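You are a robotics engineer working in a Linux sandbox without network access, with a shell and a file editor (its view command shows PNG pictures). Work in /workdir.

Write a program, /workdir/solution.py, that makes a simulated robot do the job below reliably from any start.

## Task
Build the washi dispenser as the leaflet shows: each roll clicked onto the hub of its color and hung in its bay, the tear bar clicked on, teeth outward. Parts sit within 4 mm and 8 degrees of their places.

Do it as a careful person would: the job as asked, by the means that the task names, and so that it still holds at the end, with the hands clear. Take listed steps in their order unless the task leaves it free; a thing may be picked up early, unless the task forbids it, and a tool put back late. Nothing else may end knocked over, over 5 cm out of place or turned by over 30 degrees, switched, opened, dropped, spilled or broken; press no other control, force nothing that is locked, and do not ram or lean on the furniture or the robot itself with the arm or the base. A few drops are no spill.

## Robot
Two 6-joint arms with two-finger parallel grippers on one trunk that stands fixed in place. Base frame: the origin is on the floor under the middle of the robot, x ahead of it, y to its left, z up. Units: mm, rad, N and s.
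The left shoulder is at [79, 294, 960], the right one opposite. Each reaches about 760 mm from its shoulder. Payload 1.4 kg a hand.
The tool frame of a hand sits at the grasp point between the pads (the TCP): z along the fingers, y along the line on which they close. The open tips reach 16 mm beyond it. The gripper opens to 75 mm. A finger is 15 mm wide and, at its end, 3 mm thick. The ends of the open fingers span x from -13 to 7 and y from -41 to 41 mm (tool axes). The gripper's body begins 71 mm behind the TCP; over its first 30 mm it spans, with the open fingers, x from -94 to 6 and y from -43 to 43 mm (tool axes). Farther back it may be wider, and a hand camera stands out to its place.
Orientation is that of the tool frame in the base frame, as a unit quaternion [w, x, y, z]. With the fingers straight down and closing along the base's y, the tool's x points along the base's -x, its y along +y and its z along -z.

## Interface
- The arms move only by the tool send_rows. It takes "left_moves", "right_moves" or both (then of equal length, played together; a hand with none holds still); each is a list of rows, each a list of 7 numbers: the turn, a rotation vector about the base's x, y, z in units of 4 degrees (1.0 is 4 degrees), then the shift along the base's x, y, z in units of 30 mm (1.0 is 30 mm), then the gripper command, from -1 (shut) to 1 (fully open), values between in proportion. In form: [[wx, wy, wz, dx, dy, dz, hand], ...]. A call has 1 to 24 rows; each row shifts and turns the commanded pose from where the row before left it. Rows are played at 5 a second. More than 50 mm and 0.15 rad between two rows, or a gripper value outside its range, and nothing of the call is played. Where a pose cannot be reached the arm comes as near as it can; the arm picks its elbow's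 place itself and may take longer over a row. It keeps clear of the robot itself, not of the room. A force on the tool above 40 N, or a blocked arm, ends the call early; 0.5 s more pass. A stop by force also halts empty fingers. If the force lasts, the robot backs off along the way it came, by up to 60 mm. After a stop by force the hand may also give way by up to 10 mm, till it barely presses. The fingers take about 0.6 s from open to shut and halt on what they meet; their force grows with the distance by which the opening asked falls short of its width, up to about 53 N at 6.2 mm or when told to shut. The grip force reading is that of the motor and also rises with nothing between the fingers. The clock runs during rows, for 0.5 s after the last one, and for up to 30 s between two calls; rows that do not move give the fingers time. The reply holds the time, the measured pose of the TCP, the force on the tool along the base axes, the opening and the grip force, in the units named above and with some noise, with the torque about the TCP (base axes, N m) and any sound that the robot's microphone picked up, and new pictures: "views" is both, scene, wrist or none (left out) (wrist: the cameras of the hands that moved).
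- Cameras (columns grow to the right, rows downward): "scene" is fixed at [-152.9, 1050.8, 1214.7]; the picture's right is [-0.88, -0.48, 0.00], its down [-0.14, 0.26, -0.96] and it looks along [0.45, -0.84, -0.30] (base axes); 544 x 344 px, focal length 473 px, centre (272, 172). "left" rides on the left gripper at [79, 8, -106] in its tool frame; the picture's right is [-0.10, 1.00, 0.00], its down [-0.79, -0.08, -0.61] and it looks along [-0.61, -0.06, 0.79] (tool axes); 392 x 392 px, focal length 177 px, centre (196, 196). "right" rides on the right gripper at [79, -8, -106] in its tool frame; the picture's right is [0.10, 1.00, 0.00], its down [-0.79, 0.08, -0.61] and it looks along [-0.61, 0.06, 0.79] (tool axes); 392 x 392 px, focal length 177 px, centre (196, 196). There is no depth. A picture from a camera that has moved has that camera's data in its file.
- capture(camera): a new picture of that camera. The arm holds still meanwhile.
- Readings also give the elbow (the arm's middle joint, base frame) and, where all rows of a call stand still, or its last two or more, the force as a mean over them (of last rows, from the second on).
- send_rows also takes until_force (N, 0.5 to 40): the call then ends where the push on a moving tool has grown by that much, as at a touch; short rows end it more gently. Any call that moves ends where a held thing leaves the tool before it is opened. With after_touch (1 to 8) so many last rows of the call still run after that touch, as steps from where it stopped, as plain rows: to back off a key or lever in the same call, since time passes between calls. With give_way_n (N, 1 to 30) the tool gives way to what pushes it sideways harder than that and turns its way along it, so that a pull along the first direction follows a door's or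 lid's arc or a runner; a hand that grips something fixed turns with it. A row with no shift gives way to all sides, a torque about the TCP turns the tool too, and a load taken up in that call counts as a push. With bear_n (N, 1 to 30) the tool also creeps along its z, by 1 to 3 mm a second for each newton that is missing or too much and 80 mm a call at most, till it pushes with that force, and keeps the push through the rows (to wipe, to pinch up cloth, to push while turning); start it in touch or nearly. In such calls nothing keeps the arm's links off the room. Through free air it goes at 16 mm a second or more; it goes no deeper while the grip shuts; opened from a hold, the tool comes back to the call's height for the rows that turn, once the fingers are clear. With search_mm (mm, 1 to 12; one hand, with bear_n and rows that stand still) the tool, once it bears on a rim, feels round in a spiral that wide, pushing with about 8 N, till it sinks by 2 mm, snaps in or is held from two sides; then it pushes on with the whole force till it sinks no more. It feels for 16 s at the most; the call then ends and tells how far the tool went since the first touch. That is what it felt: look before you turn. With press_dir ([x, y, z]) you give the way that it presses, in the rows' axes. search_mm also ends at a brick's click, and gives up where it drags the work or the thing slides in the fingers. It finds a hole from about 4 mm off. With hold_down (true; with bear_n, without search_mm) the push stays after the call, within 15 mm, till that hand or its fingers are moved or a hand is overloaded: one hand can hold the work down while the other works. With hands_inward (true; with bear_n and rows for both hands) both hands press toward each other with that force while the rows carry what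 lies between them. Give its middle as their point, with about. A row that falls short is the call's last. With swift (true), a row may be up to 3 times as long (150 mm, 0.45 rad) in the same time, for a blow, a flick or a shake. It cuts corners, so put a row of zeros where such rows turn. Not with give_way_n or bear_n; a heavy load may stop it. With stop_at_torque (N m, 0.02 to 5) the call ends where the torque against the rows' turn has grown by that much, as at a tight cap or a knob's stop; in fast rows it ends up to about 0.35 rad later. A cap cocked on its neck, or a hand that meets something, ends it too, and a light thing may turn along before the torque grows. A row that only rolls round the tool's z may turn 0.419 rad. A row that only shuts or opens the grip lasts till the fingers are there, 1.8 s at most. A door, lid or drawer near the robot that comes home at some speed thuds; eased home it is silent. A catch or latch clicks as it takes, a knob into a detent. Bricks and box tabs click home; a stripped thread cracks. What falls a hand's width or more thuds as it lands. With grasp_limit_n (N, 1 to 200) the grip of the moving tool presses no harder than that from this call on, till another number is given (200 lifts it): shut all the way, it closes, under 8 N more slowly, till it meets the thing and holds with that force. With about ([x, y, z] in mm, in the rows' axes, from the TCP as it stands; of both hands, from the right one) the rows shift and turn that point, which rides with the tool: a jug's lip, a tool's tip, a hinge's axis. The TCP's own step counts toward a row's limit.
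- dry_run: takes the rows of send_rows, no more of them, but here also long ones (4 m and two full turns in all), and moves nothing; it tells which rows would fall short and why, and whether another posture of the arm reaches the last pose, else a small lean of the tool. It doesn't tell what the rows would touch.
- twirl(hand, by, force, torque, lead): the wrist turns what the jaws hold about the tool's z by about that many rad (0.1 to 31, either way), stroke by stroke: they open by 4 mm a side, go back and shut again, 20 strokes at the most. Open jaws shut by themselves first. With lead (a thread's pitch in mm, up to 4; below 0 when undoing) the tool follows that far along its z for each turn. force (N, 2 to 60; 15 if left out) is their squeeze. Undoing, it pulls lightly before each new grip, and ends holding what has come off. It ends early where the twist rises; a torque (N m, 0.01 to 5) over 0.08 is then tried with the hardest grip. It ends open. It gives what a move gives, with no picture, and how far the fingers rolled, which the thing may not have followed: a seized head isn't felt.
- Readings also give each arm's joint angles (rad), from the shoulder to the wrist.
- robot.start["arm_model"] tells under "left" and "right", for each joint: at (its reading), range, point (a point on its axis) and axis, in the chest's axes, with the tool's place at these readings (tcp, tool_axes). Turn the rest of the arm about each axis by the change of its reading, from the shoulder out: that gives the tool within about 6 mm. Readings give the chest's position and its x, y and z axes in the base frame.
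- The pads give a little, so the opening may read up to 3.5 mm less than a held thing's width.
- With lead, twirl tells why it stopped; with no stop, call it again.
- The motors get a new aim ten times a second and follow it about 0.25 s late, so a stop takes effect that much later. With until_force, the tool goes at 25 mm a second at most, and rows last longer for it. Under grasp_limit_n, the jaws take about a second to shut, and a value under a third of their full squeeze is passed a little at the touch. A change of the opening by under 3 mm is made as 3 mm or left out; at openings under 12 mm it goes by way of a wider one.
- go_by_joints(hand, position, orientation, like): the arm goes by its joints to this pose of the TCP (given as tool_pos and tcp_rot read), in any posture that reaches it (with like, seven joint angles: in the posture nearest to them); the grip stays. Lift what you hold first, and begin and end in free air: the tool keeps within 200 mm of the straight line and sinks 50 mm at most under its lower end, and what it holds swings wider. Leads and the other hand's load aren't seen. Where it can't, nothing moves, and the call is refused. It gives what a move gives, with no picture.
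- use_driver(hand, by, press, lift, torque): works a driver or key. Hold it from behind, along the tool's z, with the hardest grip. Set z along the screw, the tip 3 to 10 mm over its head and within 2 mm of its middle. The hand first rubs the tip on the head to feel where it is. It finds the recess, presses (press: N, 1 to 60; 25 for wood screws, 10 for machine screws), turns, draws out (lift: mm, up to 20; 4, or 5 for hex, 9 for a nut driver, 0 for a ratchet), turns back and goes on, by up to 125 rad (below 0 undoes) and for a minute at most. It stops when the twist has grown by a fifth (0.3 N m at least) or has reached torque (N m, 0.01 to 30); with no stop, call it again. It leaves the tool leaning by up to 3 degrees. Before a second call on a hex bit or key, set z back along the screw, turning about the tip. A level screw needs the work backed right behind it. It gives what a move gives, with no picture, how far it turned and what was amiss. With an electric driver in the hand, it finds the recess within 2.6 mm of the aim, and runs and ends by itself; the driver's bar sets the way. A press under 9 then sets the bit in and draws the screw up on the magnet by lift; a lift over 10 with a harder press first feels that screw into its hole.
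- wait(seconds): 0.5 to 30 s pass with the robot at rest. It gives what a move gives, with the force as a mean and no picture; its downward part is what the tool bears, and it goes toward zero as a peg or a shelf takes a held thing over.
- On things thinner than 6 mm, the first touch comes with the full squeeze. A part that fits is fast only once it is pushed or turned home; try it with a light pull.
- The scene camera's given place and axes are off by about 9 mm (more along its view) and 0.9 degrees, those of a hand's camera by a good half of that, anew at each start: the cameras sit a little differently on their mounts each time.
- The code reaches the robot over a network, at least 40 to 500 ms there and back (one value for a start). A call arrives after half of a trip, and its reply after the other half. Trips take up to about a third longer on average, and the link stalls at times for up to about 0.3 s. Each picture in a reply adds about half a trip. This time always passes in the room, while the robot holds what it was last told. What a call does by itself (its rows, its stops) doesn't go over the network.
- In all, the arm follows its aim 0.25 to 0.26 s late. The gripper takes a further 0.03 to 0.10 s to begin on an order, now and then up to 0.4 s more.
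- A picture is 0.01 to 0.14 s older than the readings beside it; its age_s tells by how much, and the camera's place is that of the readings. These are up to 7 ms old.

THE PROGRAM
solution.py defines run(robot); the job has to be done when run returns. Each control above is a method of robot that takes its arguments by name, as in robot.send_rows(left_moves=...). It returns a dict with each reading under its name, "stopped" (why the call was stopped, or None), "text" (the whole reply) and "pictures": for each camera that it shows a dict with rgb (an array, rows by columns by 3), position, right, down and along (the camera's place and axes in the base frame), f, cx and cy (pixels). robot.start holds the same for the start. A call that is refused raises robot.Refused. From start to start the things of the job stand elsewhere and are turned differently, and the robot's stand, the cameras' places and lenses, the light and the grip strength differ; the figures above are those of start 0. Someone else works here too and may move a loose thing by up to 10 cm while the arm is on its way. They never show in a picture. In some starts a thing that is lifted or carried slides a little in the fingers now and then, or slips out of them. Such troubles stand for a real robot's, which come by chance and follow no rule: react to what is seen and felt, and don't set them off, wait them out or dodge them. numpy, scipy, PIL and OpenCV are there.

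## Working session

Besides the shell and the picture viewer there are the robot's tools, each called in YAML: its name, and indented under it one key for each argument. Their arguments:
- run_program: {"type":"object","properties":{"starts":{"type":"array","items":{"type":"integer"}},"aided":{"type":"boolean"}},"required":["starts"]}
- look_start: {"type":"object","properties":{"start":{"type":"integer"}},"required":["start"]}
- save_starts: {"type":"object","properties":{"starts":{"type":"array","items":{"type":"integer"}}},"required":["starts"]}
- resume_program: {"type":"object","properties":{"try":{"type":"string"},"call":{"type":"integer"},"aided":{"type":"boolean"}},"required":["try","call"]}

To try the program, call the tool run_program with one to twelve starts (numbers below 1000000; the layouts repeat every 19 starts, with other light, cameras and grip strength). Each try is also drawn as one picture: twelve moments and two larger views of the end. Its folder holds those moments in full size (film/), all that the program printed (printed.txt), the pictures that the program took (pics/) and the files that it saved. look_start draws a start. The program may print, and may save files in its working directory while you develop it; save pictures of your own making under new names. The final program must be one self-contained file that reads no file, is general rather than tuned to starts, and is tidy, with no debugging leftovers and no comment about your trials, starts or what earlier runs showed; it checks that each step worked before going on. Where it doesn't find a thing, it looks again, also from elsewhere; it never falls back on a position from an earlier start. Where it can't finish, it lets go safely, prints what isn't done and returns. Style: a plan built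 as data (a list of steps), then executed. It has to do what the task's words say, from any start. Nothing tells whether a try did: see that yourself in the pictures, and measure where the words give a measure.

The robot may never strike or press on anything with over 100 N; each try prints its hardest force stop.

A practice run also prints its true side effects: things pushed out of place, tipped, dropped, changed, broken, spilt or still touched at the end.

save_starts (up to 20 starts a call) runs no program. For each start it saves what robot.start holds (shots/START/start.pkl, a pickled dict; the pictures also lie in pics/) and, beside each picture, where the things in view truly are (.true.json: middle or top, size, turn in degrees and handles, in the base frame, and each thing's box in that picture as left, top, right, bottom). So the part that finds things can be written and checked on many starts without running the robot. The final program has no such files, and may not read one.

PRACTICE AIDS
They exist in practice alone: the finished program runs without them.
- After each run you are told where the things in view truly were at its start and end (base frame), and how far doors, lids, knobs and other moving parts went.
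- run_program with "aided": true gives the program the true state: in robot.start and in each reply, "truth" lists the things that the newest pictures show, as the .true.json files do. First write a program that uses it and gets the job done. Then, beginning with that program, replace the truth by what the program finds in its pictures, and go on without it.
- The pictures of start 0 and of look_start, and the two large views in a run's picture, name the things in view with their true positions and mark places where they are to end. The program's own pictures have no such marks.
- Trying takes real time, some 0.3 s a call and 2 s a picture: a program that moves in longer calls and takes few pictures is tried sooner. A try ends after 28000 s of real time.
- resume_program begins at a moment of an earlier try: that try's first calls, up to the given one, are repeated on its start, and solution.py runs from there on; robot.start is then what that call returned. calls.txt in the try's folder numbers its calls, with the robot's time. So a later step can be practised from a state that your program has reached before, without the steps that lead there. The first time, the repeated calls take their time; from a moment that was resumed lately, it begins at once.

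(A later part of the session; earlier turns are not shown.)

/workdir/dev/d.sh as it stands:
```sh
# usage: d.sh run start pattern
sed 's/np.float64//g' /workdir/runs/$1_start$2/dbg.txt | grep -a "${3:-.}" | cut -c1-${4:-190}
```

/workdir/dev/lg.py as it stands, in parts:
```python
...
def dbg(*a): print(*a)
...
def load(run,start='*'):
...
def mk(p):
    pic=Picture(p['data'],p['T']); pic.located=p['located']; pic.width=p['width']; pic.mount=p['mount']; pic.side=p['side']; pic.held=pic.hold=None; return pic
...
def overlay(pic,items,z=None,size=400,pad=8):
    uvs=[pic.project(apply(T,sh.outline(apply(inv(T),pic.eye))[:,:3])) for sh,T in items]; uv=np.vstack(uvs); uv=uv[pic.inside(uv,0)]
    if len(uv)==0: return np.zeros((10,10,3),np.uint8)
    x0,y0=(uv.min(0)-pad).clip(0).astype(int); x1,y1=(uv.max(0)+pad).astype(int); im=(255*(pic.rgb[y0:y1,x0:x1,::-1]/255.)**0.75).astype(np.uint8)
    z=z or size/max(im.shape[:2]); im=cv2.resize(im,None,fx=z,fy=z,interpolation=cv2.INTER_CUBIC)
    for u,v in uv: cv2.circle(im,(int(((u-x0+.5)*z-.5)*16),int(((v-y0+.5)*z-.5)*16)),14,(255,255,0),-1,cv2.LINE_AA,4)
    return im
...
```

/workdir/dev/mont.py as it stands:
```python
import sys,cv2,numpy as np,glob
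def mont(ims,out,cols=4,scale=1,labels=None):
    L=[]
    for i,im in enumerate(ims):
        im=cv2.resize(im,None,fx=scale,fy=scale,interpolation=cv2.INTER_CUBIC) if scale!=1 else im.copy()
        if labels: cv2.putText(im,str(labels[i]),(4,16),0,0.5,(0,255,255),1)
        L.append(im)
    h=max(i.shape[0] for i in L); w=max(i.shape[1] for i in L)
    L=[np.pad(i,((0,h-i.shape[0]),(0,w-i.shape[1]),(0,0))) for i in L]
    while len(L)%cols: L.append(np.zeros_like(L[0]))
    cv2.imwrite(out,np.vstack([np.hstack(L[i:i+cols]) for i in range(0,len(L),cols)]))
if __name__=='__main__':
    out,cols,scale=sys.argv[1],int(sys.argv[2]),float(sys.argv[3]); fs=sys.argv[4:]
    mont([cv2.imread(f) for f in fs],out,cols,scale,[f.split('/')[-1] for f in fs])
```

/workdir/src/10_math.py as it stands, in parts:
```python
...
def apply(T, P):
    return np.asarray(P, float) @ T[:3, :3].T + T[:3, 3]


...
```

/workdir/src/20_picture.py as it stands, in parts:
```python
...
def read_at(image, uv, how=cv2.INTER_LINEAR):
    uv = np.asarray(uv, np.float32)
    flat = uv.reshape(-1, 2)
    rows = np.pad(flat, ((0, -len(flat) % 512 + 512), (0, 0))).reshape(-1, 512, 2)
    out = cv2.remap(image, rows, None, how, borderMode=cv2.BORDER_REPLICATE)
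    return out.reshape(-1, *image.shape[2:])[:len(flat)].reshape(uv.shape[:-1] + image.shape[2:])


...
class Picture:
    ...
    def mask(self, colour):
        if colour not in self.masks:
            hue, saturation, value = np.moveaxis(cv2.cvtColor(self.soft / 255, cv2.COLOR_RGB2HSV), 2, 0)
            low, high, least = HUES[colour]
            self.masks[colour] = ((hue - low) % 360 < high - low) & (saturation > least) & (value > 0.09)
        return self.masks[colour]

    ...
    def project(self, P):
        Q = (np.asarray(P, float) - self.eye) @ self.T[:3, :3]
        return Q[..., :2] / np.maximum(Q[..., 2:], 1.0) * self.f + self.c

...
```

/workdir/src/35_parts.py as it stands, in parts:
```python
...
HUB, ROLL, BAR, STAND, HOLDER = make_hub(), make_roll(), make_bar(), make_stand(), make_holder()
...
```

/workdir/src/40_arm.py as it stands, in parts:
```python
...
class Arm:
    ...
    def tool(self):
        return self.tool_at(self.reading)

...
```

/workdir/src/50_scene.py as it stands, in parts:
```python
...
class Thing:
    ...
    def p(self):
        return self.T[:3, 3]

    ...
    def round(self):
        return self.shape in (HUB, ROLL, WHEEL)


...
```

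run_program:
  starts: [1,8,10,11,18,3,4,6]
  aided: true

```text
start 1: the program ran to its end; ended at 1288 s after 769 calls; force stops 0; side effects: none; picture: runs/017_start1/film.png
truly, at the start (base frame, mm): dispenser stand middle [536.0, -79.0, 774.0], turned 63.0 degrees; pink hub middle [556.0, 227.0, 764.0], turned -78.0 degrees; yellow hub middle [421.0, 125.0, 762.0], turned -8.0 degrees; green hub middle [574.0, 58.0, 762.0], turned 109.0 degrees; purple hub middle [476.0, 229.0, 763.0], turned -83.0 degrees; pink washi roll middle [390.0, -353.0, 755.0], turned 54.0 degrees; yellow washi roll middle [406.0, -143.0, 755.0], turned 144.0 degrees; green washi roll middle [502.0, -358.0, 755.0], turned -51.0 degrees; purple washi roll middle [489.0, -257.0, 755.0], turned -165.0 degrees; tear bar middle [656.0, -50.0, 752.0], turned -84.0 degrees; blue work mat middle [509.0, -54.0, 744.0], turned -88.0 degrees
truly, at the end (base frame, mm): dispenser stand middle [397.0, 6.0, 774.0], turned 93.0 degrees; pink hub middle [389.0, -40.0, 788.0], turned -177.0 degrees; yellow hub middle [388.0, -10.0, 788.0], turned 3.0 degrees; green hub middle [387.0, 22.0, 788.0], turned 3.0 degrees; purple hub middle [385.0, 53.0, 788.0], turned 2.0 degrees; pink washi roll middle [389.0, -40.0, 788.0], turned 3.0 degrees; yellow washi roll middle [388.0, -9.0, 788.0], turned -177.0 degrees; green washi roll middle [387.0, 22.0, 788.0], turned 3.0 degrees; purple washi roll middle [385.0, 53.0, 788.0], turned -178.0 degrees; tear bar middle [656.0, -50.0, 752.0], turned -84.0 degrees; hub holder middle [543.0, 152.0, 752.0], turned -88.0 degrees; mounting board middle [500.0, -780.0, 901.0], turned -90.0 degrees
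Trouble: the yellow roll is not where it was
Trouble: no hand can get at the tear bar
Trouble: no hand can get at the tear bar
Trouble: no hand can get at the tear bar
Trouble: no hand can get at the tear bar
Trouble: no hand can get at the tear bar
Trouble: no hand can get at the tear bar
Trouble: no hand can get at the tear bar
Not done: click the tear bar on; check the dispenser

start 8: the program ran to its end; ended at 1741 s after 1213 calls; force stops 0; side effects: none; picture: runs/017_start8/film.png
truly, at the start (base frame, mm): dispenser stand middle [519.0, -79.0, 774.0], turned 76.0 degrees; pink hub middle [419.0, 132.0, 763.0], turned -2.0 degrees; yellow hub middle [378.0, 204.0, 762.0], turned -134.0 degrees; green hub middle [450.0, 268.0, 762.0], turned -171.0 degrees; purple hub middle [340.0, 80.0, 762.0], turned 31.0 degrees; pink washi roll middle [364.0, -243.0, 755.0], turned -14.0 degrees; yellow washi roll middle [383.0, -81.0, 755.0], turned 65.0 degrees; green washi roll middle [350.0, -362.0, 755.0], turned 71.0 degrees; purple washi roll middle [490.0, -254.0, 755.0], turned -88.0 degrees; tear bar middle [589.0, -256.0, 752.0], turned -83.0 degrees; hub holder middle [496.0, 152.0, 752.0], turned -89.0 degrees; blue work mat middle [461.0, -53.0, 744.0], turned -89.0 degrees
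truly, at the end (base frame, mm): dispenser stand middle [520.0, -80.0, 774.0], turned 76.0 degrees; pink hub middle [498.0, -122.0, 788.0], turned 166.0 degrees; yellow hub middle [506.0, -93.0, 788.0], turned 166.0 degrees; purple hub middle [521.0, -32.0, 788.0], turned 166.0 degrees; pink washi roll middle [498.0, -122.0, 788.0], turned -14.0 degrees; yellow washi roll middle [506.0, -93.0, 788.0], turned -14.0 degrees; green washi roll middle [514.0, -62.0, 788.0], turned -14.0 degrees; purple washi roll middle [521.0, -32.0, 788.0], turned 166.0 degrees; tear bar middle [562.0, -91.0, 785.0], turned 76.0 degrees; mounting board middle [450.0, -730.0, 901.0], turned -90.0 degrees; hub holder middle [496.0, 152.0, 752.0], turned -89.0 degrees; blue work mat middle [461.0, -53.0, 744.0], turned -89.0 degrees
Trouble: the yellow hub is not where it was
Trouble: the purple roll on its hub cannot be got into the right hold
Trouble: the purple roll on its hub cannot be got into the right hold
The dispenser is built.

start 10: the program ran to its end; ended at 3601 s after 1773 calls; force stops 0; side effects: none; picture: runs/017_start10/film.png
truly, at the start (base frame, mm): dispenser stand middle [526.0, 32.0, 774.0], turned -155.0 degrees; pink hub middle [388.0, 366.0, 762.0], turned 45.0 degrees; yellow hub middle [354.0, 213.0, 762.0], turned 42.0 degrees; green hub middle [529.0, 377.0, 762.0], turned 140.0 degrees; purple hub middle [339.0, 90.0, 762.0], turned 136.0 degrees; pink washi roll middle [490.0, -211.0, 755.0], turned -89.0 degrees; yellow washi roll middle [334.0, -164.0, 755.0], turned 57.0 degrees; green washi roll middle [428.0, -278.0, 755.0], turned 140.0 degrees; purple washi roll middle [326.0, 6.0, 755.0], turned 152.0 degrees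; tear bar middle [602.0, -144.0, 752.0], turned 90.0 degrees; mounting board middle [450.0, -630.0, 901.0], turned -90.0 degrees; blue work mat middle [455.0, 49.0, 744.0], turned -89.0 degrees; hub holder middle [491.0, 254.0, 752.0], turned -89.0 degrees; cats drawer middle [474.0, -713.0, 770.0], slid to 0.0 (shut 0.0, open 302.0); glue tin middle [650.0, -630.0, 909.0], turned 180.0 degrees
truly, at the end (base frame, mm): dispenser stand middle [479.0, 1.0, 774.0], turned 158.0 degrees; pink hub middle [600.0, 121.0, 763.0], turned -57.0 degrees; yellow hub middle [491.0, -15.0, 788.0], turned -112.0 degrees; green hub middle [461.0, -3.0, 788.0], turned 68.0 degrees; purple hub middle [433.0, 9.0, 788.0], turned 68.0 degrees; pink washi roll middle [548.0, 82.0, 755.0], turned 4.0 degrees; yellow washi roll middle [490.0, -15.0, 788.0], turned -112.0 degrees; green washi roll middle [461.0, -3.0, 788.0], turned -112.0 degrees; purple washi roll middle [432.0, 9.0, 788.0], turned -112.0 degrees; tear bar middle [496.0, 41.0, 785.0], turned 158.0 degrees; mounting board middle [450.0, -630.0, 901.0], turned -90.0 degrees; hub holder middle [490.0, 255.0, 752.0], turned -89.0 degrees; cats drawer middle [474.0, -713.0, 770.0], slid to 0.0 (shut 0.0, open 302.0); glue tin middle [650.0, -630.0, 909.0], turned 180.0 degrees; blue work mat middle [455.0, 49.0, 744.0], turned -89.0 degrees
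truly, parts that move: cats drawer slides from 0 (shut) to 302 (open) mm: 0 at the start, 0 to 0 on the way, 0 at the end
Trouble: the yellow roll is not where it was
Trouble: the yellow roll is not where it was
Trouble: the green roll does not show in the fingers
Trouble: the green roll does not show in the fingers
Trouble: the green roll does not show in the fingers
Trouble: the purple roll does not show in the fingers
Trouble: the purple roll does not show in the fingers
Trouble: the purple roll does not show in the fingers
Trouble: the purple roll does not show in the fingers
Trouble: the purple roll does not show in the fingers
Trouble: cannot find the pink roll on its hub
Trouble: no hand can get at the pink roll on its hub
Trouble: the pink roll on its hub does not hang in its bay
Trouble: the right hand was stopped on its way: stopped in row 15 (right hand): the held thing left the tool; the commanded pose is now the measured one
Trouble: cannot find the pink roll on its hub
Trouble: cannot find the pink roll on its hub
Trouble: cannot find the pink roll on its hub
Trouble: cannot find the pink roll on its hub
Trouble: cannot find the pink roll on its hub
Trouble: cannot find the pink roll on its hub
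Trouble: cannot find the pink roll on its hub
Not done: find the parts; stand the pink hub in the holder; click the pink roll onto its hub; hang the pink roll in its bay; stand the yellow hub in the holder; click the yellow roll onto its hub; hang the yellow roll in its bay; stand the green hub in the holder; click the green roll onto its hub; hang the green roll in its bay; stand the purple hub in the holder; click the purple roll onto its hub; hang the purple roll in its bay; click the tear bar on; check the dispenser

start 11: the program ran to its end; ended at 1146 s after 717 calls; force stops 0; side effects: none; picture: runs/017_start11/film.png
truly, at the start (base frame, mm): dispenser stand middle [423.0, 72.0, 774.0], turned -167.0 degrees; pink hub middle [465.0, 362.0, 762.0], turned 98.0 degrees; yellow hub middle [346.0, 178.0, 762.0], turned 66.0 degrees; green hub middle [383.0, 354.0, 762.0], turned 90.0 degrees; purple hub middle [553.0, 163.0, 762.0], turned 129.0 degrees; pink washi roll middle [553.0, -205.0, 755.0], turned -62.0 degrees; yellow washi roll middle [329.0, -93.0, 755.0], turned -21.0 degrees; green washi roll middle [341.0, -261.0, 755.0], turned 173.0 degrees; purple washi roll middle [424.0, -182.0, 755.0], turned -64.0 degrees; tear bar middle [589.0, -86.0, 752.0], turned 99.0 degrees; blue work mat middle [454.0, 46.0, 744.0], turned -91.0 degrees; hub holder middle [499.0, 250.0, 752.0], turned -91.0 degrees
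truly, at the end (base frame, mm): dispenser stand middle [409.0, 56.0, 774.0], turned 178.0 degrees; pink hub middle [455.0, 45.0, 788.0], turned -92.0 degrees; yellow hub middle [423.0, 46.0, 788.0], turned 88.0 degrees; green hub middle [393.0, 47.0, 788.0], turned -92.0 degrees; purple hub middle [361.0, 48.0, 788.0], turned 89.0 degrees; pink washi roll middle [455.0, 45.0, 788.0], turned 88.0 degrees; yellow washi roll middle [423.0, 46.0, 788.0], turned -92.0 degrees; green washi roll middle [393.0, 47.0, 788.0], turned -92.0 degrees; purple washi roll middle [361.0, 48.0, 788.0], turned 89.0 degrees; tear bar middle [410.0, 100.0, 785.0], turned 178.0 degrees; mounting board middle [450.0, -630.0, 901.0], turned -90.0 degrees; hub holder middle [499.0, 250.0, 752.0], turned -91.0 degrees; cats drawer middle [474.0, -713.0, 770.0], slid to 0.0 (shut 0.0, open 302.0); blue work mat middle [454.0, 46.0, 744.0], turned -91.0 degrees
truly, parts that move: cats drawer slides from 0 (shut) to 302 (open) mm: 0 at the start, 0 to 0 on the way, 0 at the end
The dispenser is built.

start 18: the program ran to its end; ended at 1085 s after 651 calls; force stops 0; side effects: none; picture: runs/017_start18/film.png
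truly, at the start (base frame, mm): dispenser stand middle [461.0, 59.0, 774.0], turned 12.0 degrees; pink hub middle [490.0, 172.0, 766.0], turned -91.0 degrees; yellow hub middle [341.0, 194.0, 762.0], turned 29.0 degrees; green hub middle [505.0, 318.0, 762.0], turned -124.0 degrees; purple hub middle [412.0, 290.0, 763.0], turned -77.0 degrees; pink washi roll middle [463.0, -184.0, 755.0], turned 16.0 degrees; yellow washi roll middle [278.0, 64.0, 755.0], turned 174.0 degrees; green washi roll middle [402.0, -322.0, 755.0], turned -175.0 degrees; purple washi roll middle [419.0, -65.0, 755.0], turned -147.0 degrees; tear bar middle [556.0, -162.0, 752.0], turned 84.0 degrees; hub holder middle [451.0, 213.0, 752.0], turned -91.0 degrees; mounting board middle [400.0, -680.0, 901.0], turned -90.0 degrees; blue work mat middle [408.0, 8.0, 744.0], turned -91.0 degrees; glue tin middle [600.0, -680.0, 909.0], turned 180.0 degrees; cats drawer middle [424.0, -763.0, 770.0], slid to 0.0 (shut 0.0, open 302.0)
truly, at the end (base frame, mm): dispenser stand middle [429.0, 44.0, 774.0], turned -18.0 degrees; pink hub middle [388.0, 68.0, 788.0], turned -108.0 degrees; yellow hub middle [417.0, 58.0, 788.0], turned 72.0 degrees; green hub middle [446.0, 49.0, 788.0], turned -108.0 degrees; purple hub middle [476.0, 39.0, 788.0], turned -108.0 degrees; pink washi roll middle [389.0, 68.0, 788.0], turned 72.0 degrees; yellow washi roll middle [418.0, 58.0, 788.0], turned -108.0 degrees; green washi roll middle [446.0, 49.0, 788.0], turned -108.0 degrees; purple washi roll middle [476.0, 39.0, 788.0], turned -108.0 degrees; tear bar middle [415.0, 3.0, 785.0], turned -18.0 degrees; mounting board middle [400.0, -680.0, 901.0], turned -90.0 degrees; hub holder middle [451.0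, 212.0, 752.0], turned -90.0 degrees; glue tin middle [600.0, -680.0, 909.0], turned 180.0 degrees; cats drawer middle [424.0, -763.0, 770.0], slid to 0.0 (shut 0.0, open 302.0)
truly, parts that move: cats drawer slides from 0 (shut) to 302 (open) mm: 0 at the start, 0 to 0 on the way, 0 at the end
The dispenser is built.

start 3: the program ran to its end; ended at 1284 s after 680 calls; force stops 0; side effects: none; picture: runs/017_start3/film.png
truly, at the start (base frame, mm): dispenser stand middle [441.0, -48.0, 774.0], turned -90.0 degrees; pink hub middle [355.0, 159.0, 762.0], turned -83.0 degrees; yellow hub middle [325.0, -80.0, 762.0], turned -123.0 degrees; green hub middle [409.0, 62.0, 762.0], turned 5.0 degrees; purple hub middle [397.0, 237.0, 763.0], turned 31.0 degrees; pink washi roll middle [420.0, -372.0, 755.0], turned 111.0 degrees; yellow washi roll middle [307.0, -201.0, 755.0], turned -47.0 degrees; green washi roll middle [318.0, -268.0, 755.0], turned 0.0 degrees; purple washi roll middle [492.0, -223.0, 755.0], turned -11.0 degrees; tear bar middle [558.0, -58.0, 752.0], turned 84.0 degrees; blue work mat middle [411.0, -48.0, 744.0], turned -90.0 degrees; hub holder middle [453.0, 157.0, 752.0], turned -90.0 degrees; washi dispenser leaflet middle [712.0, -180.0, 873.0], turned -93.0 degrees
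truly, at the end (base frame, mm): dispenser stand middle [442.0, -48.0, 774.0], turned -90.0 degrees; pink hub middle [452.0, -2.0, 788.0], turned 180.0 degrees; yellow hub middle [452.0, -32.0, 788.0], turned -1.0 degrees; green hub middle [452.0, -64.0, 788.0], turned 1.0 degrees; purple hub middle [451.0, -94.0, 788.0], turned -1.0 degrees; pink washi roll middle [452.0, -2.0, 788.0], turned 0.0 degrees; yellow washi roll middle [452.0, -33.0, 788.0], turned -1.0 degrees; green washi roll middle [452.0, -64.0, 788.0], turned 1.0 degrees; purple washi roll middle [451.0, -95.0, 788.0], turned -1.0 degrees; tear bar middle [398.0, -47.0, 785.0], turned -90.0 degrees; hub holder middle [454.0, 158.0, 752.0], turned -90.0 degrees; mounting board middle [400.0, -780.0, 901.0], turned -90.0 degrees; blue work mat middle [412.0, -47.0, 744.0], turned -90.0 degrees
Trouble: the pink roll is not where it was
Trouble: the pink roll is not where it was
The dispenser is built.

start 4: the program ran to its end; ended at 1086 s after 595 calls; force stops 0; side effects: none; picture: runs/017_start4/film.png
truly, at the start (base frame, mm): dispenser stand middle [448.0, -65.0, 774.0], turned 90.0 degrees; pink hub middle [473.0, 267.0, 762.0], turned -158.0 degrees; yellow hub middle [291.0, -84.0, 762.0], turned -94.0 degrees; green hub middle [374.0, 46.0, 762.0], turned 28.0 degrees; purple hub middle [306.0, 109.0, 762.0], turned -117.0 degrees; pink washi roll middle [424.0, -379.0, 755.0], turned -34.0 degrees; yellow washi roll middle [351.0, -128.0, 755.0], turned -171.0 degrees; green washi roll middle [281.0, -374.0, 755.0], turned 168.0 degrees; purple washi roll middle [362.0, -226.0, 755.0], turned 0.0 degrees; tear bar middle [549.0, -174.0, 752.0], turned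 96.0 degrees; blue work mat middle [407.0, -54.0, 744.0], turned -89.0 degrees; hub holder middle [444.0, 152.0, 752.0], turned -89.0 degrees; washi dispenser leaflet middle [716.0, -142.0, 873.0], turned -90.0 degrees
truly, at the end (base frame, mm): dispenser stand middle [448.0, -64.0, 774.0], turned 90.0 degrees; pink hub middle [438.0, -112.0, 788.0], turned 180.0 degrees; purple hub middle [438.0, -17.0, 788.0], turned -1.0 degrees; pink washi roll middle [438.0, -112.0, 788.0], turned 180.0 degrees; yellow washi roll middle [438.0, -80.0, 788.0], turned 180.0 degrees; green washi roll middle [438.0, -49.0, 788.0], turned 179.0 degrees; purple washi roll middle [438.0, -17.0, 788.0], turned -1.0 degrees; tear bar middle [492.0, -65.0, 785.0], turned 90.0 degrees; mounting board middle [400.0, -730.0, 901.0], turned -90.0 degrees; hub holder middle [444.0, 152.0, 752.0], turned -89.0 degrees; blue work mat middle [407.0, -54.0, 744.0], turned -89.0 degrees; glue tin middle [600.0, -730.0, 909.0], turned 180.0 degrees
truly, parts that move: cats drawer slides from 0 (shut) to 302 (open) mm: 0 at the start, 0 to 0 on the way, 0 at the end
The dispenser is built.

start 6: the program ran to its end; ended at 2604 s after 1017 calls; force stops 0; side effects: none; picture: runs/017_start6/film.png
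truly, at the start (base frame, mm): dispenser stand middle [425.0, -120.0, 774.0], turned -81.0 degrees; pink hub middle [477.0, 162.0, 762.0], turned 114.0 degrees; yellow hub middle [408.0, 159.0, 762.0], turned 4.0 degrees; green hub middle [331.0, 88.0, 762.0], turned 178.0 degrees; purple hub middle [374.0, 26.0, 763.0], turned -153.0 degrees; pink washi roll middle [322.0, -248.0, 755.0], turned 151.0 degrees; yellow washi roll middle [361.0, -454.0, 755.0], turned 12.0 degrees; green washi roll middle [298.0, -459.0, 755.0], turned 180.0 degrees; purple washi roll middle [408.0, -286.0, 755.0], turned 41.0 degrees; tear bar middle [522.0, -361.0, 752.0], turned 88.0 degrees; hub holder middle [454.0, 46.0, 752.0], turned -90.0 degrees; blue work mat middle [413.0, -159.0, 744.0], turned -90.0 degrees; mounting board middle [400.0, -830.0, 901.0], turned -90.0 degrees
truly, at the end (base frame, mm): dispenser stand middle [425.0, -120.0, 774.0], turned -81.0 degrees; pink hub middle [428.0, -72.0, 788.0], turned -171.0 degrees; yellow hub middle [433.0, -104.0, 788.0], turned -170.0 degrees; green hub middle [414.0, 87.0, 766.0], turned 42.0 degrees; purple hub middle [374.0, 26.0, 763.0], turned -152.0 degrees; pink washi roll middle [428.0, -73.0, 788.0], turned 9.0 degrees; yellow washi roll middle [433.0, -104.0, 788.0], turned 11.0 degrees; green washi roll middle [298.0, -459.0, 755.0], turned 180.0 degrees; purple washi roll middle [408.0, -286.0, 755.0], turned 41.0 degrees; tear bar middle [522.0, -360.0, 752.0], turned 88.0 degrees; blue work mat middle [413.0, -159.0, 744.0], turned -90.0 degrees; mounting board middle [400.0, -830.0, 901.0], turned -90.0 degrees
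truly, parts that move: cats drawer slides from 0 (shut) to 302 (open) mm: 0 at the start, 0 to 0 on the way, 0 at the end
Trouble: cannot find the pink roll on its hub
Trouble: cannot find the pink roll on its hub
Trouble: cannot find the pink roll on its hub
Trouble: cannot find the pink roll on its hub
Trouble: cannot find the pink roll on its hub
Trouble: cannot find the pink roll on its hub
Trouble: cannot find the pink roll on its hub
Trouble: cannot find the pink roll on its hub
Not done: find the parts; stand the pink hub in the holder; click the pink roll onto its hub; hang the pink roll in its bay; stand the yellow hub in the holder; click the yellow roll onto its hub; hang the yellow roll in its bay; stand the green hub in the holder; click the green roll onto its hub; hang the green roll in its bay; stand the purple hub in the holder; click the purple roll onto its hub; hang the purple roll in its bay; click the tear bar on; check the dispenser
```

```bash
cd /workdir; for s in 1 3 4 6 8 10 11 18; do echo == $s $(sh dev/d.sh 017 $s CATCH 90 | awk '{printf "%s:%s:%s | ", $1,$3 substr($4,1,1) ($5=="on"?"W":""), ($5=="on"?$8:$5)}'); done; sh dev/d.sh 017 6 . 150 | grep -v "travel\|lower\|above\|ready\|choose" | awk '/STEP stand the green/,0' | head -60
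```

```text
== 1
== 3 c429:greenrW:18.1 | c436:greenrW:19.2 |
== 4 c358:greenr:21.7 |
== 6 c99:pinkr:17.3 | c240:yellowr:17.4 |
== 8 c60:pinkh:5.0 | c68:pinkh:4.7 | c76:pinkh:4.7 | c82:pinkh:4.5 | c90:pinkh:3.9 |
== 10 c591:purpleh:4.7 | c599:purpleh:4.6 | c607:purpleh:4.4 | c614:purpleh:4.4 | c621:purpleh:4.3 | c1002:pinkrW:26.0 | c1011:pinkrW:21.8 | c1019:pinkrW:22.6 | c1026:pinkrW:26.3 | c1035:pinkrW:23.3 | c1043:pinkrW:25.2 |
== 11 c204:pinkrW:17.7 | c337:yellowrW:18.2 |
== 18 c384:greenr:6.6 |
c333 STEP stand the green hub in the holder 560.8
c333 stand room 0.8474818745850796 []
c340 review pink roll on its hub 0.19480519480519481
c340 confirm pink roll on its hub [14.14 88.86 40.34] moved [-0.09  0.69  1.47 -4.74 -1.1   2.56] 0.35
c340 search pink roll on its hub [59.83 -8.98 18.  ] [-0. -0.  1.] 0.56
c340 review yellow roll on its hub 0.22478829869130101
c340 confirm yellow roll on its hub [18.4  56.43 39.9 ] moved [-1.07  0.42  0.62 -3.78 -0.7  -1.15] 0.34
c340 search yellow roll on its hub [19.08 54.01 50.23] [-0.05  0.31 -0.95] 0.33
c340 search green hub [-82.88 246.12  14.5 ] [-0.  0.  1.] 0.81
c342 confirm green hub [-82.78 245.78  14.5 ] moved [ 0.1  -0.35  0.    0.   -0.    0.  ] 0.8
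c346 at grip [-0.5   0.71 -0.03  0.31 -0.04  0.29] [-0.22 -0.01  0.77]
c347 closed 27.5 28.2 58.3 [-1.21  0.87  0.69]
c349 feel green hub [ 0.49 -0.23 12.43] [  1.38  -0.23   0.32   0.03 -11.57  -0.  ] 0.69 27.5
c349 goal green hub -0.19 [ 40. -40.  18.] tool z [ 0.02  0.02 -1.  ]
c352 feel green hub [ 0.92 -0.2  11.62] [ 0.43  0.03 -0.8  -0.14 -0.09 -0.  ] 0.79 27.5
c352 confirm holder [ 40.28 205.14   0.01] moved [ 0.11  0.25  0.   -0.   -0.   -0.05] 0.92
c358 feel green hub [ 0.95 -0.23 11.48] [ 0.02 -0.03 -0.15 -0.01 -0.27 -0.  ] 0.78 27.5
c358 confirm holder [ 40.28 205.15   0.01] moved [ 0.01  0.02  0.   -0.   -0.   -0.02] 0.9
c368 review yellow roll on its hub 0.24597207303974222
c368 confirm yellow roll on its hub [18.87 55.58 39.71] moved [-0.6  -0.44  0.43 -2.66 -0.5  -0.48] 0.33
c368 search yellow roll on its hub [22.73 36.33 41.82] [ 0.47 -0.17  0.86] 0.49
c368 search green hub [ -0.44 246.11  18.  ] [-0. -0.  1.] 0.77
c368 STEP hang the pink roll in its bay 676.5
c368 stand room 0.8474818745850796 []
c375 search pink roll on its hub [12.56 96.8  38.27] [-0.39  0.73  0.56] 0.43
c379 search pink roll on its hub [12.54 96.68 38.73] [-0.38  0.73  0.57] 0.42
c403 confirm holder [ 40.27 205.19   0.01] moved [-0.01  0.04  0.   -0.   -0.    0.05] 0.91
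c403 confirm stand [11.88 38.28 -0.01] moved [ 0.04 -0.17 -0.   -0.   -0.   -0.05] 0.79
c403 confirm tear bar [ 109.38 -200.91    0.  ] moved [ 0.05  0.05  0.   -0.   -0.    0.11] 0.82
c403 search pink roll on its hub [28.73 71.32 18.  ] [0. 0. 1.] 0.46
c403 search yellow roll on its hub [20.78 46.73 40.83] [-0.09 -0.54  0.84] 0.48
c403 confirm green hub [ -0.32 246.02  18.  ] moved [ 0.12 -0.09  0.    0.   -0.   -0.  ] 0.81
c403 confirm purple hub [-40.57 184.38  15.52] moved [-0.28  0.37  0.91 -1.12  1.4  -0.17] 0.76
c403 confirm green roll [-112.95 -300.66    7.51] moved [ 0.1  -0.11  0.   -0.   -0.    0.  ] 0.65
c403 confirm purple roll [  -3.31 -125.77    6.02] moved [-0.25  0.66 -0.12  6.01  1.61 -1.29] 0.59
c426 confirm holder [ 40.25 205.35   0.01] moved [-0.03  0.16 -0.    0.    0.   -0.04] 0.9
c426 confirm stand [11.78 38.35 -0.01] moved [-0.11  0.07 -0.   -0.   -0.    0.01] 0.74
c426 confirm tear bar [ 109.18 -201.01    0.  ] moved [-0.2  -0.1   0.    0.   -0.   -0.05] 0.76
c426 search pink roll on its hub [23.17 61.52 22.1 ] [-0.81  0.   -0.59] 0.43
c426 search yellow roll on its hub [12.94 51.34 59.25] [-0.31  0.82  0.47] 0.38
c426 confirm green hub [ -0.48 246.17  18.  ] moved [-0.15  0.15  0.   -0.   -0.   -0.  ] 0.78
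c426 confirm purple hub [-40.45 184.18  14.92] moved [ 0.12 -0.21 -0.6   0.78 -0.63  0.11] 0.76
c426 confirm green roll [-112.96 -300.59    7.51] moved [-0.01  0.07 -0.   -0.    0.   -0.  ] 0.65
c426 confirm purple roll [  -4.03 -126.88    7.25] moved [-0.72 -1.11  1.23 -9.65  6.09 -0.11] 0.61
c449 confirm holder [ 40.17 205.19   0.01] moved [-0.07 -0.17  0.    0.   -0.   -0.02] 0.88
c449 confirm stand [11.88 38.33 -0.01] moved [ 0.1  -0.02 -0.    0.   -0.    0.01] 0.76
c449 confirm tear bar [ 109.33 -201.06    0.  ] moved [ 0.15 -0.05  0.   -0.   -0.   -0.1 ] 0.8
c449 search pink roll on its hub [23.11 63.13 23.65] [-0.12  0.96 -0.23] 0.43
c449 search yellow roll on its hub [14.05 49.4  55.64] [-0.28  0.65 -0.7 ] 0.37
c449 confirm green hub [ -0.47 245.83  18.  ] moved [ 0.01 -0.34 -0.    0.   -0.    0.  ] 0.78
c449 confirm purple hub [-40.4  184.08  14.37] moved [ 0.06 -0.1  -0.55  0.04 -0.41  0.01] 0.74
c449 confirm green roll [-113.14 -300.55    7.51] moved [-0.17  0.05  0.   -0.    0.   -0.  ] 0.63
c449 confirm purple roll [  -3.28 -126.54    6.24] moved [ 0.76  0.34 -1.01  3.   -5.79  0.04] 0.64
c449 TROUBLE cannot find the pink roll on its hub
c451 STEP find the parts 926.7
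c455 search pink roll on its hub [12.77 97.23 39.65] [-0.38  0.7   0.6 ] 0.39
c459 search pink roll on its hub [14.32 89.95 36.98] [ 0.02 -0.03 -1.  ] 0.38
c483 confirm holder [ 40.23 205.22   0.01] moved [ 0.06  0.03  0.   -0.   -0.    0.03] 0.91
c483 confirm stand [11.84 38.29 -0.01] moved [-0.04 -0.04 -0.   -0.   -0.    0.04] 0.79
c483 confirm tear bar [ 109.38 -200.84    0.01] moved [ 0.04  0.22  0.   -0.   -0.    0.14] 0.81
```

```bash
cd /workdir; cat > tmp/t2.py <<'E'
exec(open('/workdir/dev/lg.py').read())
log,P=load(17,6)
idx=[i for i,p in enumerate(P) if p['call'] in (333,338,340,375,373)]; print([P[i]['call'] for i in idx])
T0=dict(P[idx[0]]['things']); S=T0['stand']; ims=[]
for i in idx[:4]:
    pic=mk(P[i]); uv=pic.project(apply(S,STAND.corners)); x0,y0=(uv.min(0)-5).astype(int).clip(0); x1,y1=(uv.max(0)+5).astype(int)
    im=pic.rgb[...,::-1].copy(); im2=im.copy(); im2[pic.mask('pink')]=(0,255,0); im2[pic.mask('yellow')]=(255,0,0)
    z=330/max(x1-x0,y1-y0)
    ims+= [cv2.resize(a[y0:y1,x0:x1],None,fx=z,fy=z,interpolation=0) for a in (im,im2)]
    hsv=cv2.cvtColor(pic.soft/255,cv2.COLOR_RGB2HSV)
    print(np.round(read_at(hsv,pic.project(apply(S,[[x,10+dy,61] for x in (-46.5,-15.5) for dy in (-6,0,6)]))).astype(float),2).tolist())
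mont(ims,'/workdir/tmp/a.png',4)
E
python3 tmp/t2.py
```

```text
[333, 338, 340, 373, 375]
[[342.53, 0.33, 0.82], [25.46, 0.1, 0.88], [339.61, 0.45, 0.84], [37.05, 0.14, 0.87], [45.01, 0.58, 0.86], [43.35, 0.41, 0.83]]
[[340.91, 0.43, 0.8], [276.23, 0.63, 0.15], [20.32, 0.83, 0.05], [38.95, 0.37, 0.89], [42.51, 0.54, 0.89], [41.17, 0.52, 0.81]]
[[345.0, 0.39, 0.91], [287.73, 0.22, 0.96], [342.75, 0.32, 0.85], [39.98, 0.44, 0.91], [41.57, 0.53, 0.94], [42.07, 0.5, 0.85]]
[[340.98, 0.41, 0.81], [27.55, 0.1, 0.89], [339.24, 0.48, 0.82], [39.11, 0.14, 0.86], [45.9, 0.64, 0.83], [44.71, 0.54, 0.78]]
```

View /workdir/tmp/a.png

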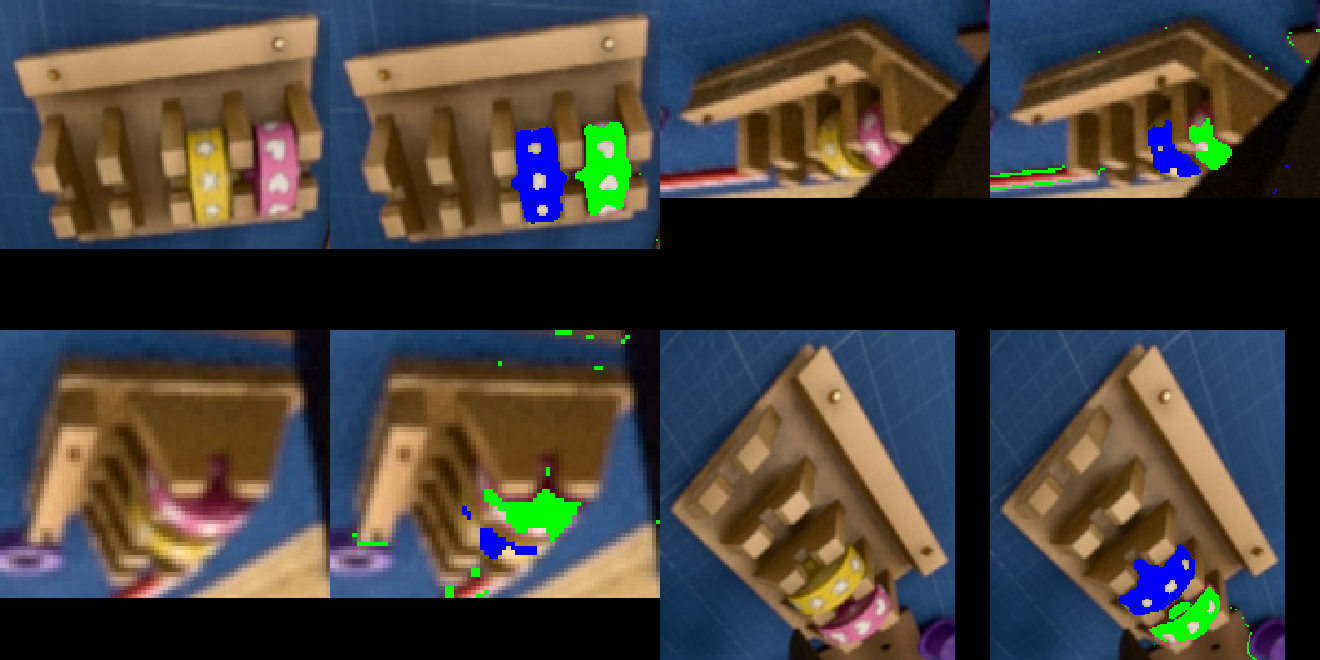

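```bash
cd /workdir; sh dev/d.sh 017 10 "STEP\|TROUBLE\|snap\|left the" 130 | head -60;  sh dev/d.sh 017 10 . 150 | grep -v "travel\|lower\|above\|ready\|choose" | awk '/STEP check/,0' | head -24
```

```text
c0 STEP find the parts 0.0
c28 STEP stand the pink hub in the holder 74.7
c83 STEP click the pink roll onto its hub 155.4
c139 EXTRA {'heard': 'snap'}
c143 STEP hang the pink roll in its bay 248.0
c192 STEP stand the yellow hub in the holder 286.3
c236 STEP click the yellow roll onto its hub 384.1
c245 TROUBLE the yellow roll is not where it was
c248 STEP click the yellow roll onto its hub 413.9
c258 TROUBLE the yellow roll is not where it was
c261 STEP click the yellow roll onto its hub 447.0
c302 EXTRA {'heard': 'snap'}
c306 STEP hang the yellow roll in its bay 516.4
c357 STEP stand the green hub in the holder 554.0
c396 STEP click the green roll onto its hub 648.9
c439 TROUBLE the green roll does not show in the fingers
c442 STEP click the green roll onto its hub 729.8
c444 TROUBLE the green roll does not show in the fingers
c447 STEP click the green roll onto its hub 736.0
c449 TROUBLE the green roll does not show in the fingers
c452 STEP click the green roll onto its hub 742.1
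c504 EXTRA {'heard': 'snap'}
c508 STEP hang the green roll in its bay 817.5
c560 STEP stand the purple hub in the holder 852.1
c635 STEP click the purple roll onto its hub 975.8
c651 TROUBLE the purple roll does not show in the fingers
c654 STEP click the purple roll onto its hub 1014.1
c656 TROUBLE the purple roll does not show in the fingers
c659 STEP click the purple roll onto its hub 1020.1
c661 TROUBLE the purple roll does not show in the fingers
c664 STEP click the purple roll onto its hub 1026.3
c692 TROUBLE the purple roll does not show in the fingers
c695 STEP click the purple roll onto its hub 1076.5
c697 TROUBLE the purple roll does not show in the fingers
c700 STEP click the purple roll onto its hub 1082.8
c746 EXTRA {'heard': 'snap'}
c750 STEP hang the purple roll in its bay 1149.7
c802 STEP click the tear bar on 1187.4
c866 EXTRA {'heard': 'snap'}
c870 STEP check the dispenser 1327.0
c952 TROUBLE cannot find the pink roll on its hub
c954 STEP find the parts 1539.2
c958 STEP hang the pink roll in its bay 1539.2
c962 TROUBLE no hand can get at the pink roll on its hub
c964 STEP hang the pink roll in its bay 1562.2
c1069 TROUBLE the pink roll on its hub does not hang in its bay
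c1071 STEP hang the pink roll in its bay 1695.3
c1090 EXTRA {'stopped': 'stopped in row 15 (right hand): the held thing left the tool; the commanded pose is now the measured one'
c1090 TROUBLE the right hand was stopped on its way: stopped in row 15 (right hand): the held thing left the tool; the commanded p
c1094 STEP find the parts 1734.1
c1191 TROUBLE cannot find the pink roll on its hub
c1194 STEP find the parts 2012.8
c1288 TROUBLE cannot find the pink roll on its hub
c1291 STEP find the parts 2274.4
c1385 TROUBLE cannot find the pink roll on its hub
c1388 STEP find the parts 2536.4
c1482 TROUBLE cannot find the pink roll on its hub
c1485 STEP find the parts 2802.4
c1579 TROUBLE cannot find the pink roll on its hub
c1582 STEP find the parts 3073.0
c870 STEP check the dispenser 1327.0
c874 search stand [ 23.93 -48.04   0.  ] [-0.93  0.37 -0.  ] 0.78
c874 confirm pink roll on its hub [ 63.8  -73.95  41.24] moved [ 0.58 -0.15  1.29 -1.66 -3.87  0.8 ] 0.37
c878 search pink roll on its hub [ 78.68 -85.73  18.  ] [-0.  0.  1.] 0.3
c882 search pink roll on its hub [ 79.87 -80.35  18.  ] [ 0. -0.  1.] 0.31
c905 confirm holder [ 39.91 205.27   0.03] moved [ 0.13  0.56 -0.    0.   -0.    0.26] 0.91
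c905 confirm stand [ 23.84 -47.95   0.  ] moved [-0.08  0.09  0.   -0.   -0.    0.14] 0.78
c905 confirm tear bar [39.74 -8.54 32.  ] moved [0.43 0.36 0.   0.   0.   0.73] 0.79
c905 search pink roll on its hub [ 71.83 -73.14  35.69] [ 0.38 -0.11  0.92] 0.4
c905 confirm yellow roll on its hub [ 35.28 -63.02  39.91] moved [-0.48 -0.08  0.39  0.28  0.72  0.2 ] 0.76
c905 search green roll on its hub [  5.41 -50.63  39.28] [ 0.94 -0.35 -0.01] 0.58
c905 confirm purple roll on its hub [-23.21 -40.02  39.87] moved [-0.27 -0.08  0.6  -0.05 -0.05  0.92] 0.55
c929 confirm holder [ 39.77 205.14   0.03] moved [-0.14 -0.13  0.    0.   -0.   -0.08] 0.9
c929 confirm stand [ 24.03 -47.95   0.  ] moved [ 0.18  0.   -0.    0.   -0.   -0.05] 0.84
c929 confirm tear bar [39.84 -8.52 32.  ] moved [-0.11  0.03  0.    0.    0.   -0.76] 0.69
c929 search pink roll on its hub [ 60.37 -75.56  47.55] [-0.44  0.44 -0.78] 0.45
c929 confirm yellow roll on its hub [ 35.38 -63.23  40.04] moved [-0.07 -0.2   0.13 -0.1  -0.27 -0.3 ] 0.75
c929 confirm green roll on its hub [  7.15 -51.62  39.55] moved [ 1.74 -0.99  0.27 -0.79 -2.53 -3.4 ] 0.69
c929 confirm purple roll on its hub [-22.97 -40.15  40.03] moved [ 0.06 -0.18  0.16  0.25  0.64 -0.58] 0.73
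c952 confirm holder [ 39.86 205.17   0.03] moved [ 0.1   0.03 -0.    0.   -0.    0.06] 0.92
c952 confirm stand [ 23.95 -48.03  -0.  ] moved [-0.07 -0.08 -0.    0.   -0.   -0.03] 0.85
c952 confirm tear bar [39.69 -9.03 32.  ] moved [-0.1  -0.42  0.   -0.   -0.    0.83] 0.72
c952 search pink roll on its hub [ 74.1  -70.76  27.71] [ 0.85 -0.52  0.01] 0.49
c952 confirm yellow roll on its hub [ 35.46 -63.8   40.83] moved [ 0.16 -0.49  0.79 -0.26 -0.72 -0.56] 0.69
```

```bash
cd /workdir; for s in 1 3 8 10; do sh dev/d.sh 017 $s . 150 | grep -a -B1 "TROUBLE.*\(not where\|not show\)" | grep -av "TROUBLE\|^--" | sed "s/^/$s /" | awk '{print $1,$2,$3,$4,$5,$(NF-1),$NF}'; done; cat > tmp/t2.py <<'E'
exec(open('/workdir/dev/lg.py').read())
ims=[];lab=[]
for s,calls in ((10,[(245,'yellow roll'),(258,'yellow roll'),(439,'green roll'),(651,'purple roll')]),(3,[(0,'pink roll')]),(1,[(0,'yellow roll')]),(8,[(0,'yellow hub')])):
    log,P=load(17,s)
    for c,name in calls:
        if not c: c=int([l for l in open(f'/workdir/runs/017_start{s}/dbg.txt') if 'TROUBLE' in l and name in l][0].split()[0][1:])
        p=[p for p in P if p['call']<=c][-1]; pic=mk(p); T=dict(p['things'])[name]
        if c in (439,651):
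            n=0
            for nm,kw,r in log[1:]:
                n+=not nm.startswith('note')
                if nm=='note:feel' and n<=c: H=kw['hold']
            T=pic.tool@H
        sh=ROLL if 'roll' in name else HUB
        ims.append(overlay(pic,[(sh,T)],size=200,pad=14)); lab.append(f'{s} c{c}')
        q=copy.copy(pic); q.rgb=pic.rgb.copy(); q.rgb[pic.mask(name.split()[0])]=(255,0,0); ims.append(overlay(q,[(sh,T)],size=200,pad=14)); lab.append('')
mont(ims,'/workdir/tmp/a.png',8,1,lab)
E
python3 tmp/t2.py
```

```text
1 c261 confirm yellow roll 0.] 0.0
3 c71 confirm pink roll 0.] 0.0
3 c85 confirm pink roll -0.14] 0.46
8 c229 confirm yellow hub ] 0.0
10 c245 confirm yellow roll ] 0.49
10 c258 confirm yellow roll ] 0.5
10 c439 feel green roll 0.36 41.6
10 c444 feel green roll 0.36 41.6
10 c449 feel green roll 0.37 41.6
10 c651 feel purple roll 0.33 41.6
10 c656 feel purple roll 0.33 41.6
10 c661 feel purple roll 0.32 41.6
10 c692 feel purple roll 0.39 41.6
10 c697 feel purple roll 0.39 41.6
```

View /workdir/tmp/a.png

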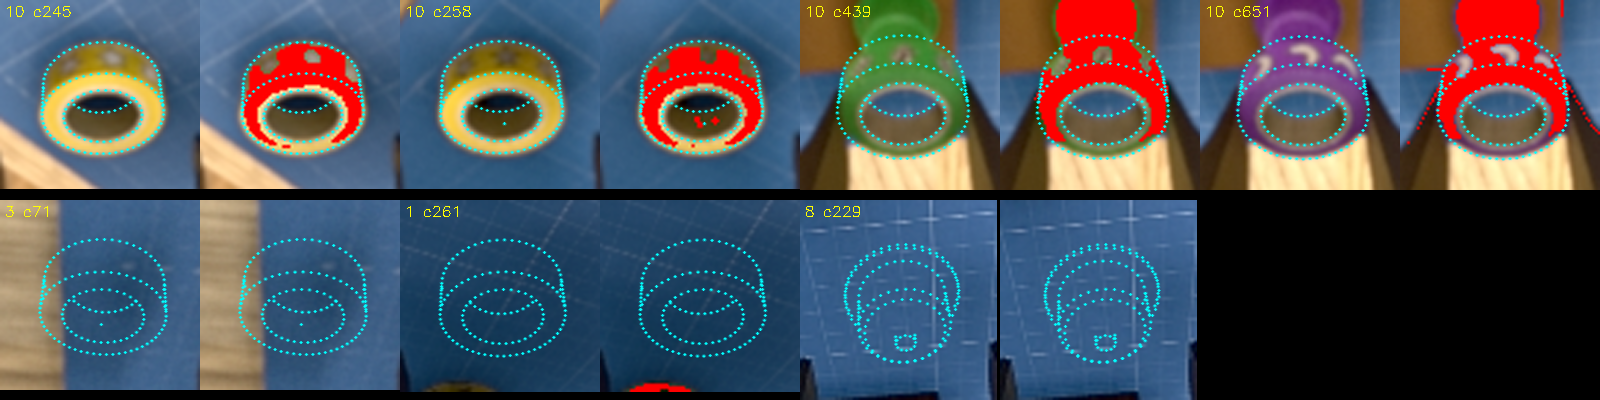

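```bash
cd /workdir; sh dev/d.sh 017 8 . 175 | awk '/STEP hang the purple/,0' | grep -a "ready\|pass\|feel\|goal\|TROUBLE\|rest .* -[0-9]\.\|stand" | sed 's/purple roll on its hub//' | head -24; cat > dev/err.py <<'E'
# compares estimates with the logged truth (aided runs)
exec(open('/workdir/dev/lg.py').read())
import json
log,P=load(17,8); print(json.dumps([t for t in P[12]['truth'] if 'hub' in t['name']][:2])[:700])
E
python3 dev/err.py
```

```text
c599 stand room 0.24897197333793647 []
c599 ready  [('left', [5.1, 3.1, 4.9]), ('right', [3.1, 4.9])]
c599 rest  -0.52 [-140.   220.    14.5]
c601 feel  [-1.29 -0.05 12.11] [-0.23  0.04  0.25 -0.02 -0.25  0.  ] 0.87 42.9
c612 ready  [('left', [5.1, 3.1, 4.9]), ('right', [3.1, 4.9])]
c624 feel  [-1.21 -0.09 12.46] [ 0.2  -0.09  0.82 -0.16 -0.12  0.03] 0.83 42.9
c624 rest  -0.25 [-140.   220.    14.5]
c626 feel  [-1.19 -0.08 12.47] [ 0.02  0.01  0.01 -0.    0.11  0.  ] 0.85 42.9
c637 ready  [('left', [5.1, 3.1, 4.9]), ('right', [3.1, 4.9])]
c646 feel  [-1.45 -0.07 12.82] [-0.33 -0.07  0.95 -0.05 -0.08  0.01] 0.83 42.9
c646 rest  -0.24 [-140.   220.    14.5]
c648 feel  [-1.42 -0.06 12.78] [ 0.03  0.01 -0.04 -0.04  0.03  0.01] 0.84 42.9
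c659 ready  [('left', [5.1, 3.1, 4.9]), ('right', [3.1, 4.9])]
c670 feel  [-1.09 -0.07 12.34] [ 0.36 -0.07  0.78 -0.06 -0.11  0.01] 0.84 42.9
c670 rest  -0.25 [-140.   220.    14.5]
c672 feel  [-1.11 -0.08 12.36] [-0.03 -0.    0.02 -0.01 -0.08  0.  ] 0.85 42.9
c682 ready  [('left', [5.1, 3.1, 4.9]), ('right', [3.1, 4.9])]
c694 feel  [-1.21 -0.07 12.6 ] [ 0.02 -0.07  0.78 -0.05 -0.07  0.01] 0.85 42.9
c694 rest  -0.24 [-140.   220.    14.5]
c696 feel  [-1.21 -0.07 12.61] [-0.    0.    0.01 -0.03  0.02  0.  ] 0.84 42.9
c706 ready  [('left', [5.1, 3.1, 4.9]), ('right', [3.1, 4.9])]
c718 feel  [-0.25 -0.07 12.55] [ 0.24 -0.07  0.72 -0.08 -0.05  0.01] 0.84 42.7
c718 rest  -0.24 [-140.   220.    14.5]
c720 feel  [-0.22 -0.08 12.54] [ 0.03 -0.01 -0.01  0.13  0.16 -0.02] 0.84 42.7
[{"name": "pink hub", "centre": [419.0, 132.0, 763.0], "size": [37.0, 37.0, 29.0], "yaw": -2.0, "tilt": 19, "foot_top_z": [743.0, 783.0]}, {"name": "yellow hub", "centre": [378.0, 204.0, 762.0], "size": [37.0, 37.0, 29.0], "yaw": -134.0, "tilt": 0, "foot_top_z": [748.0, 777.0]}]
```

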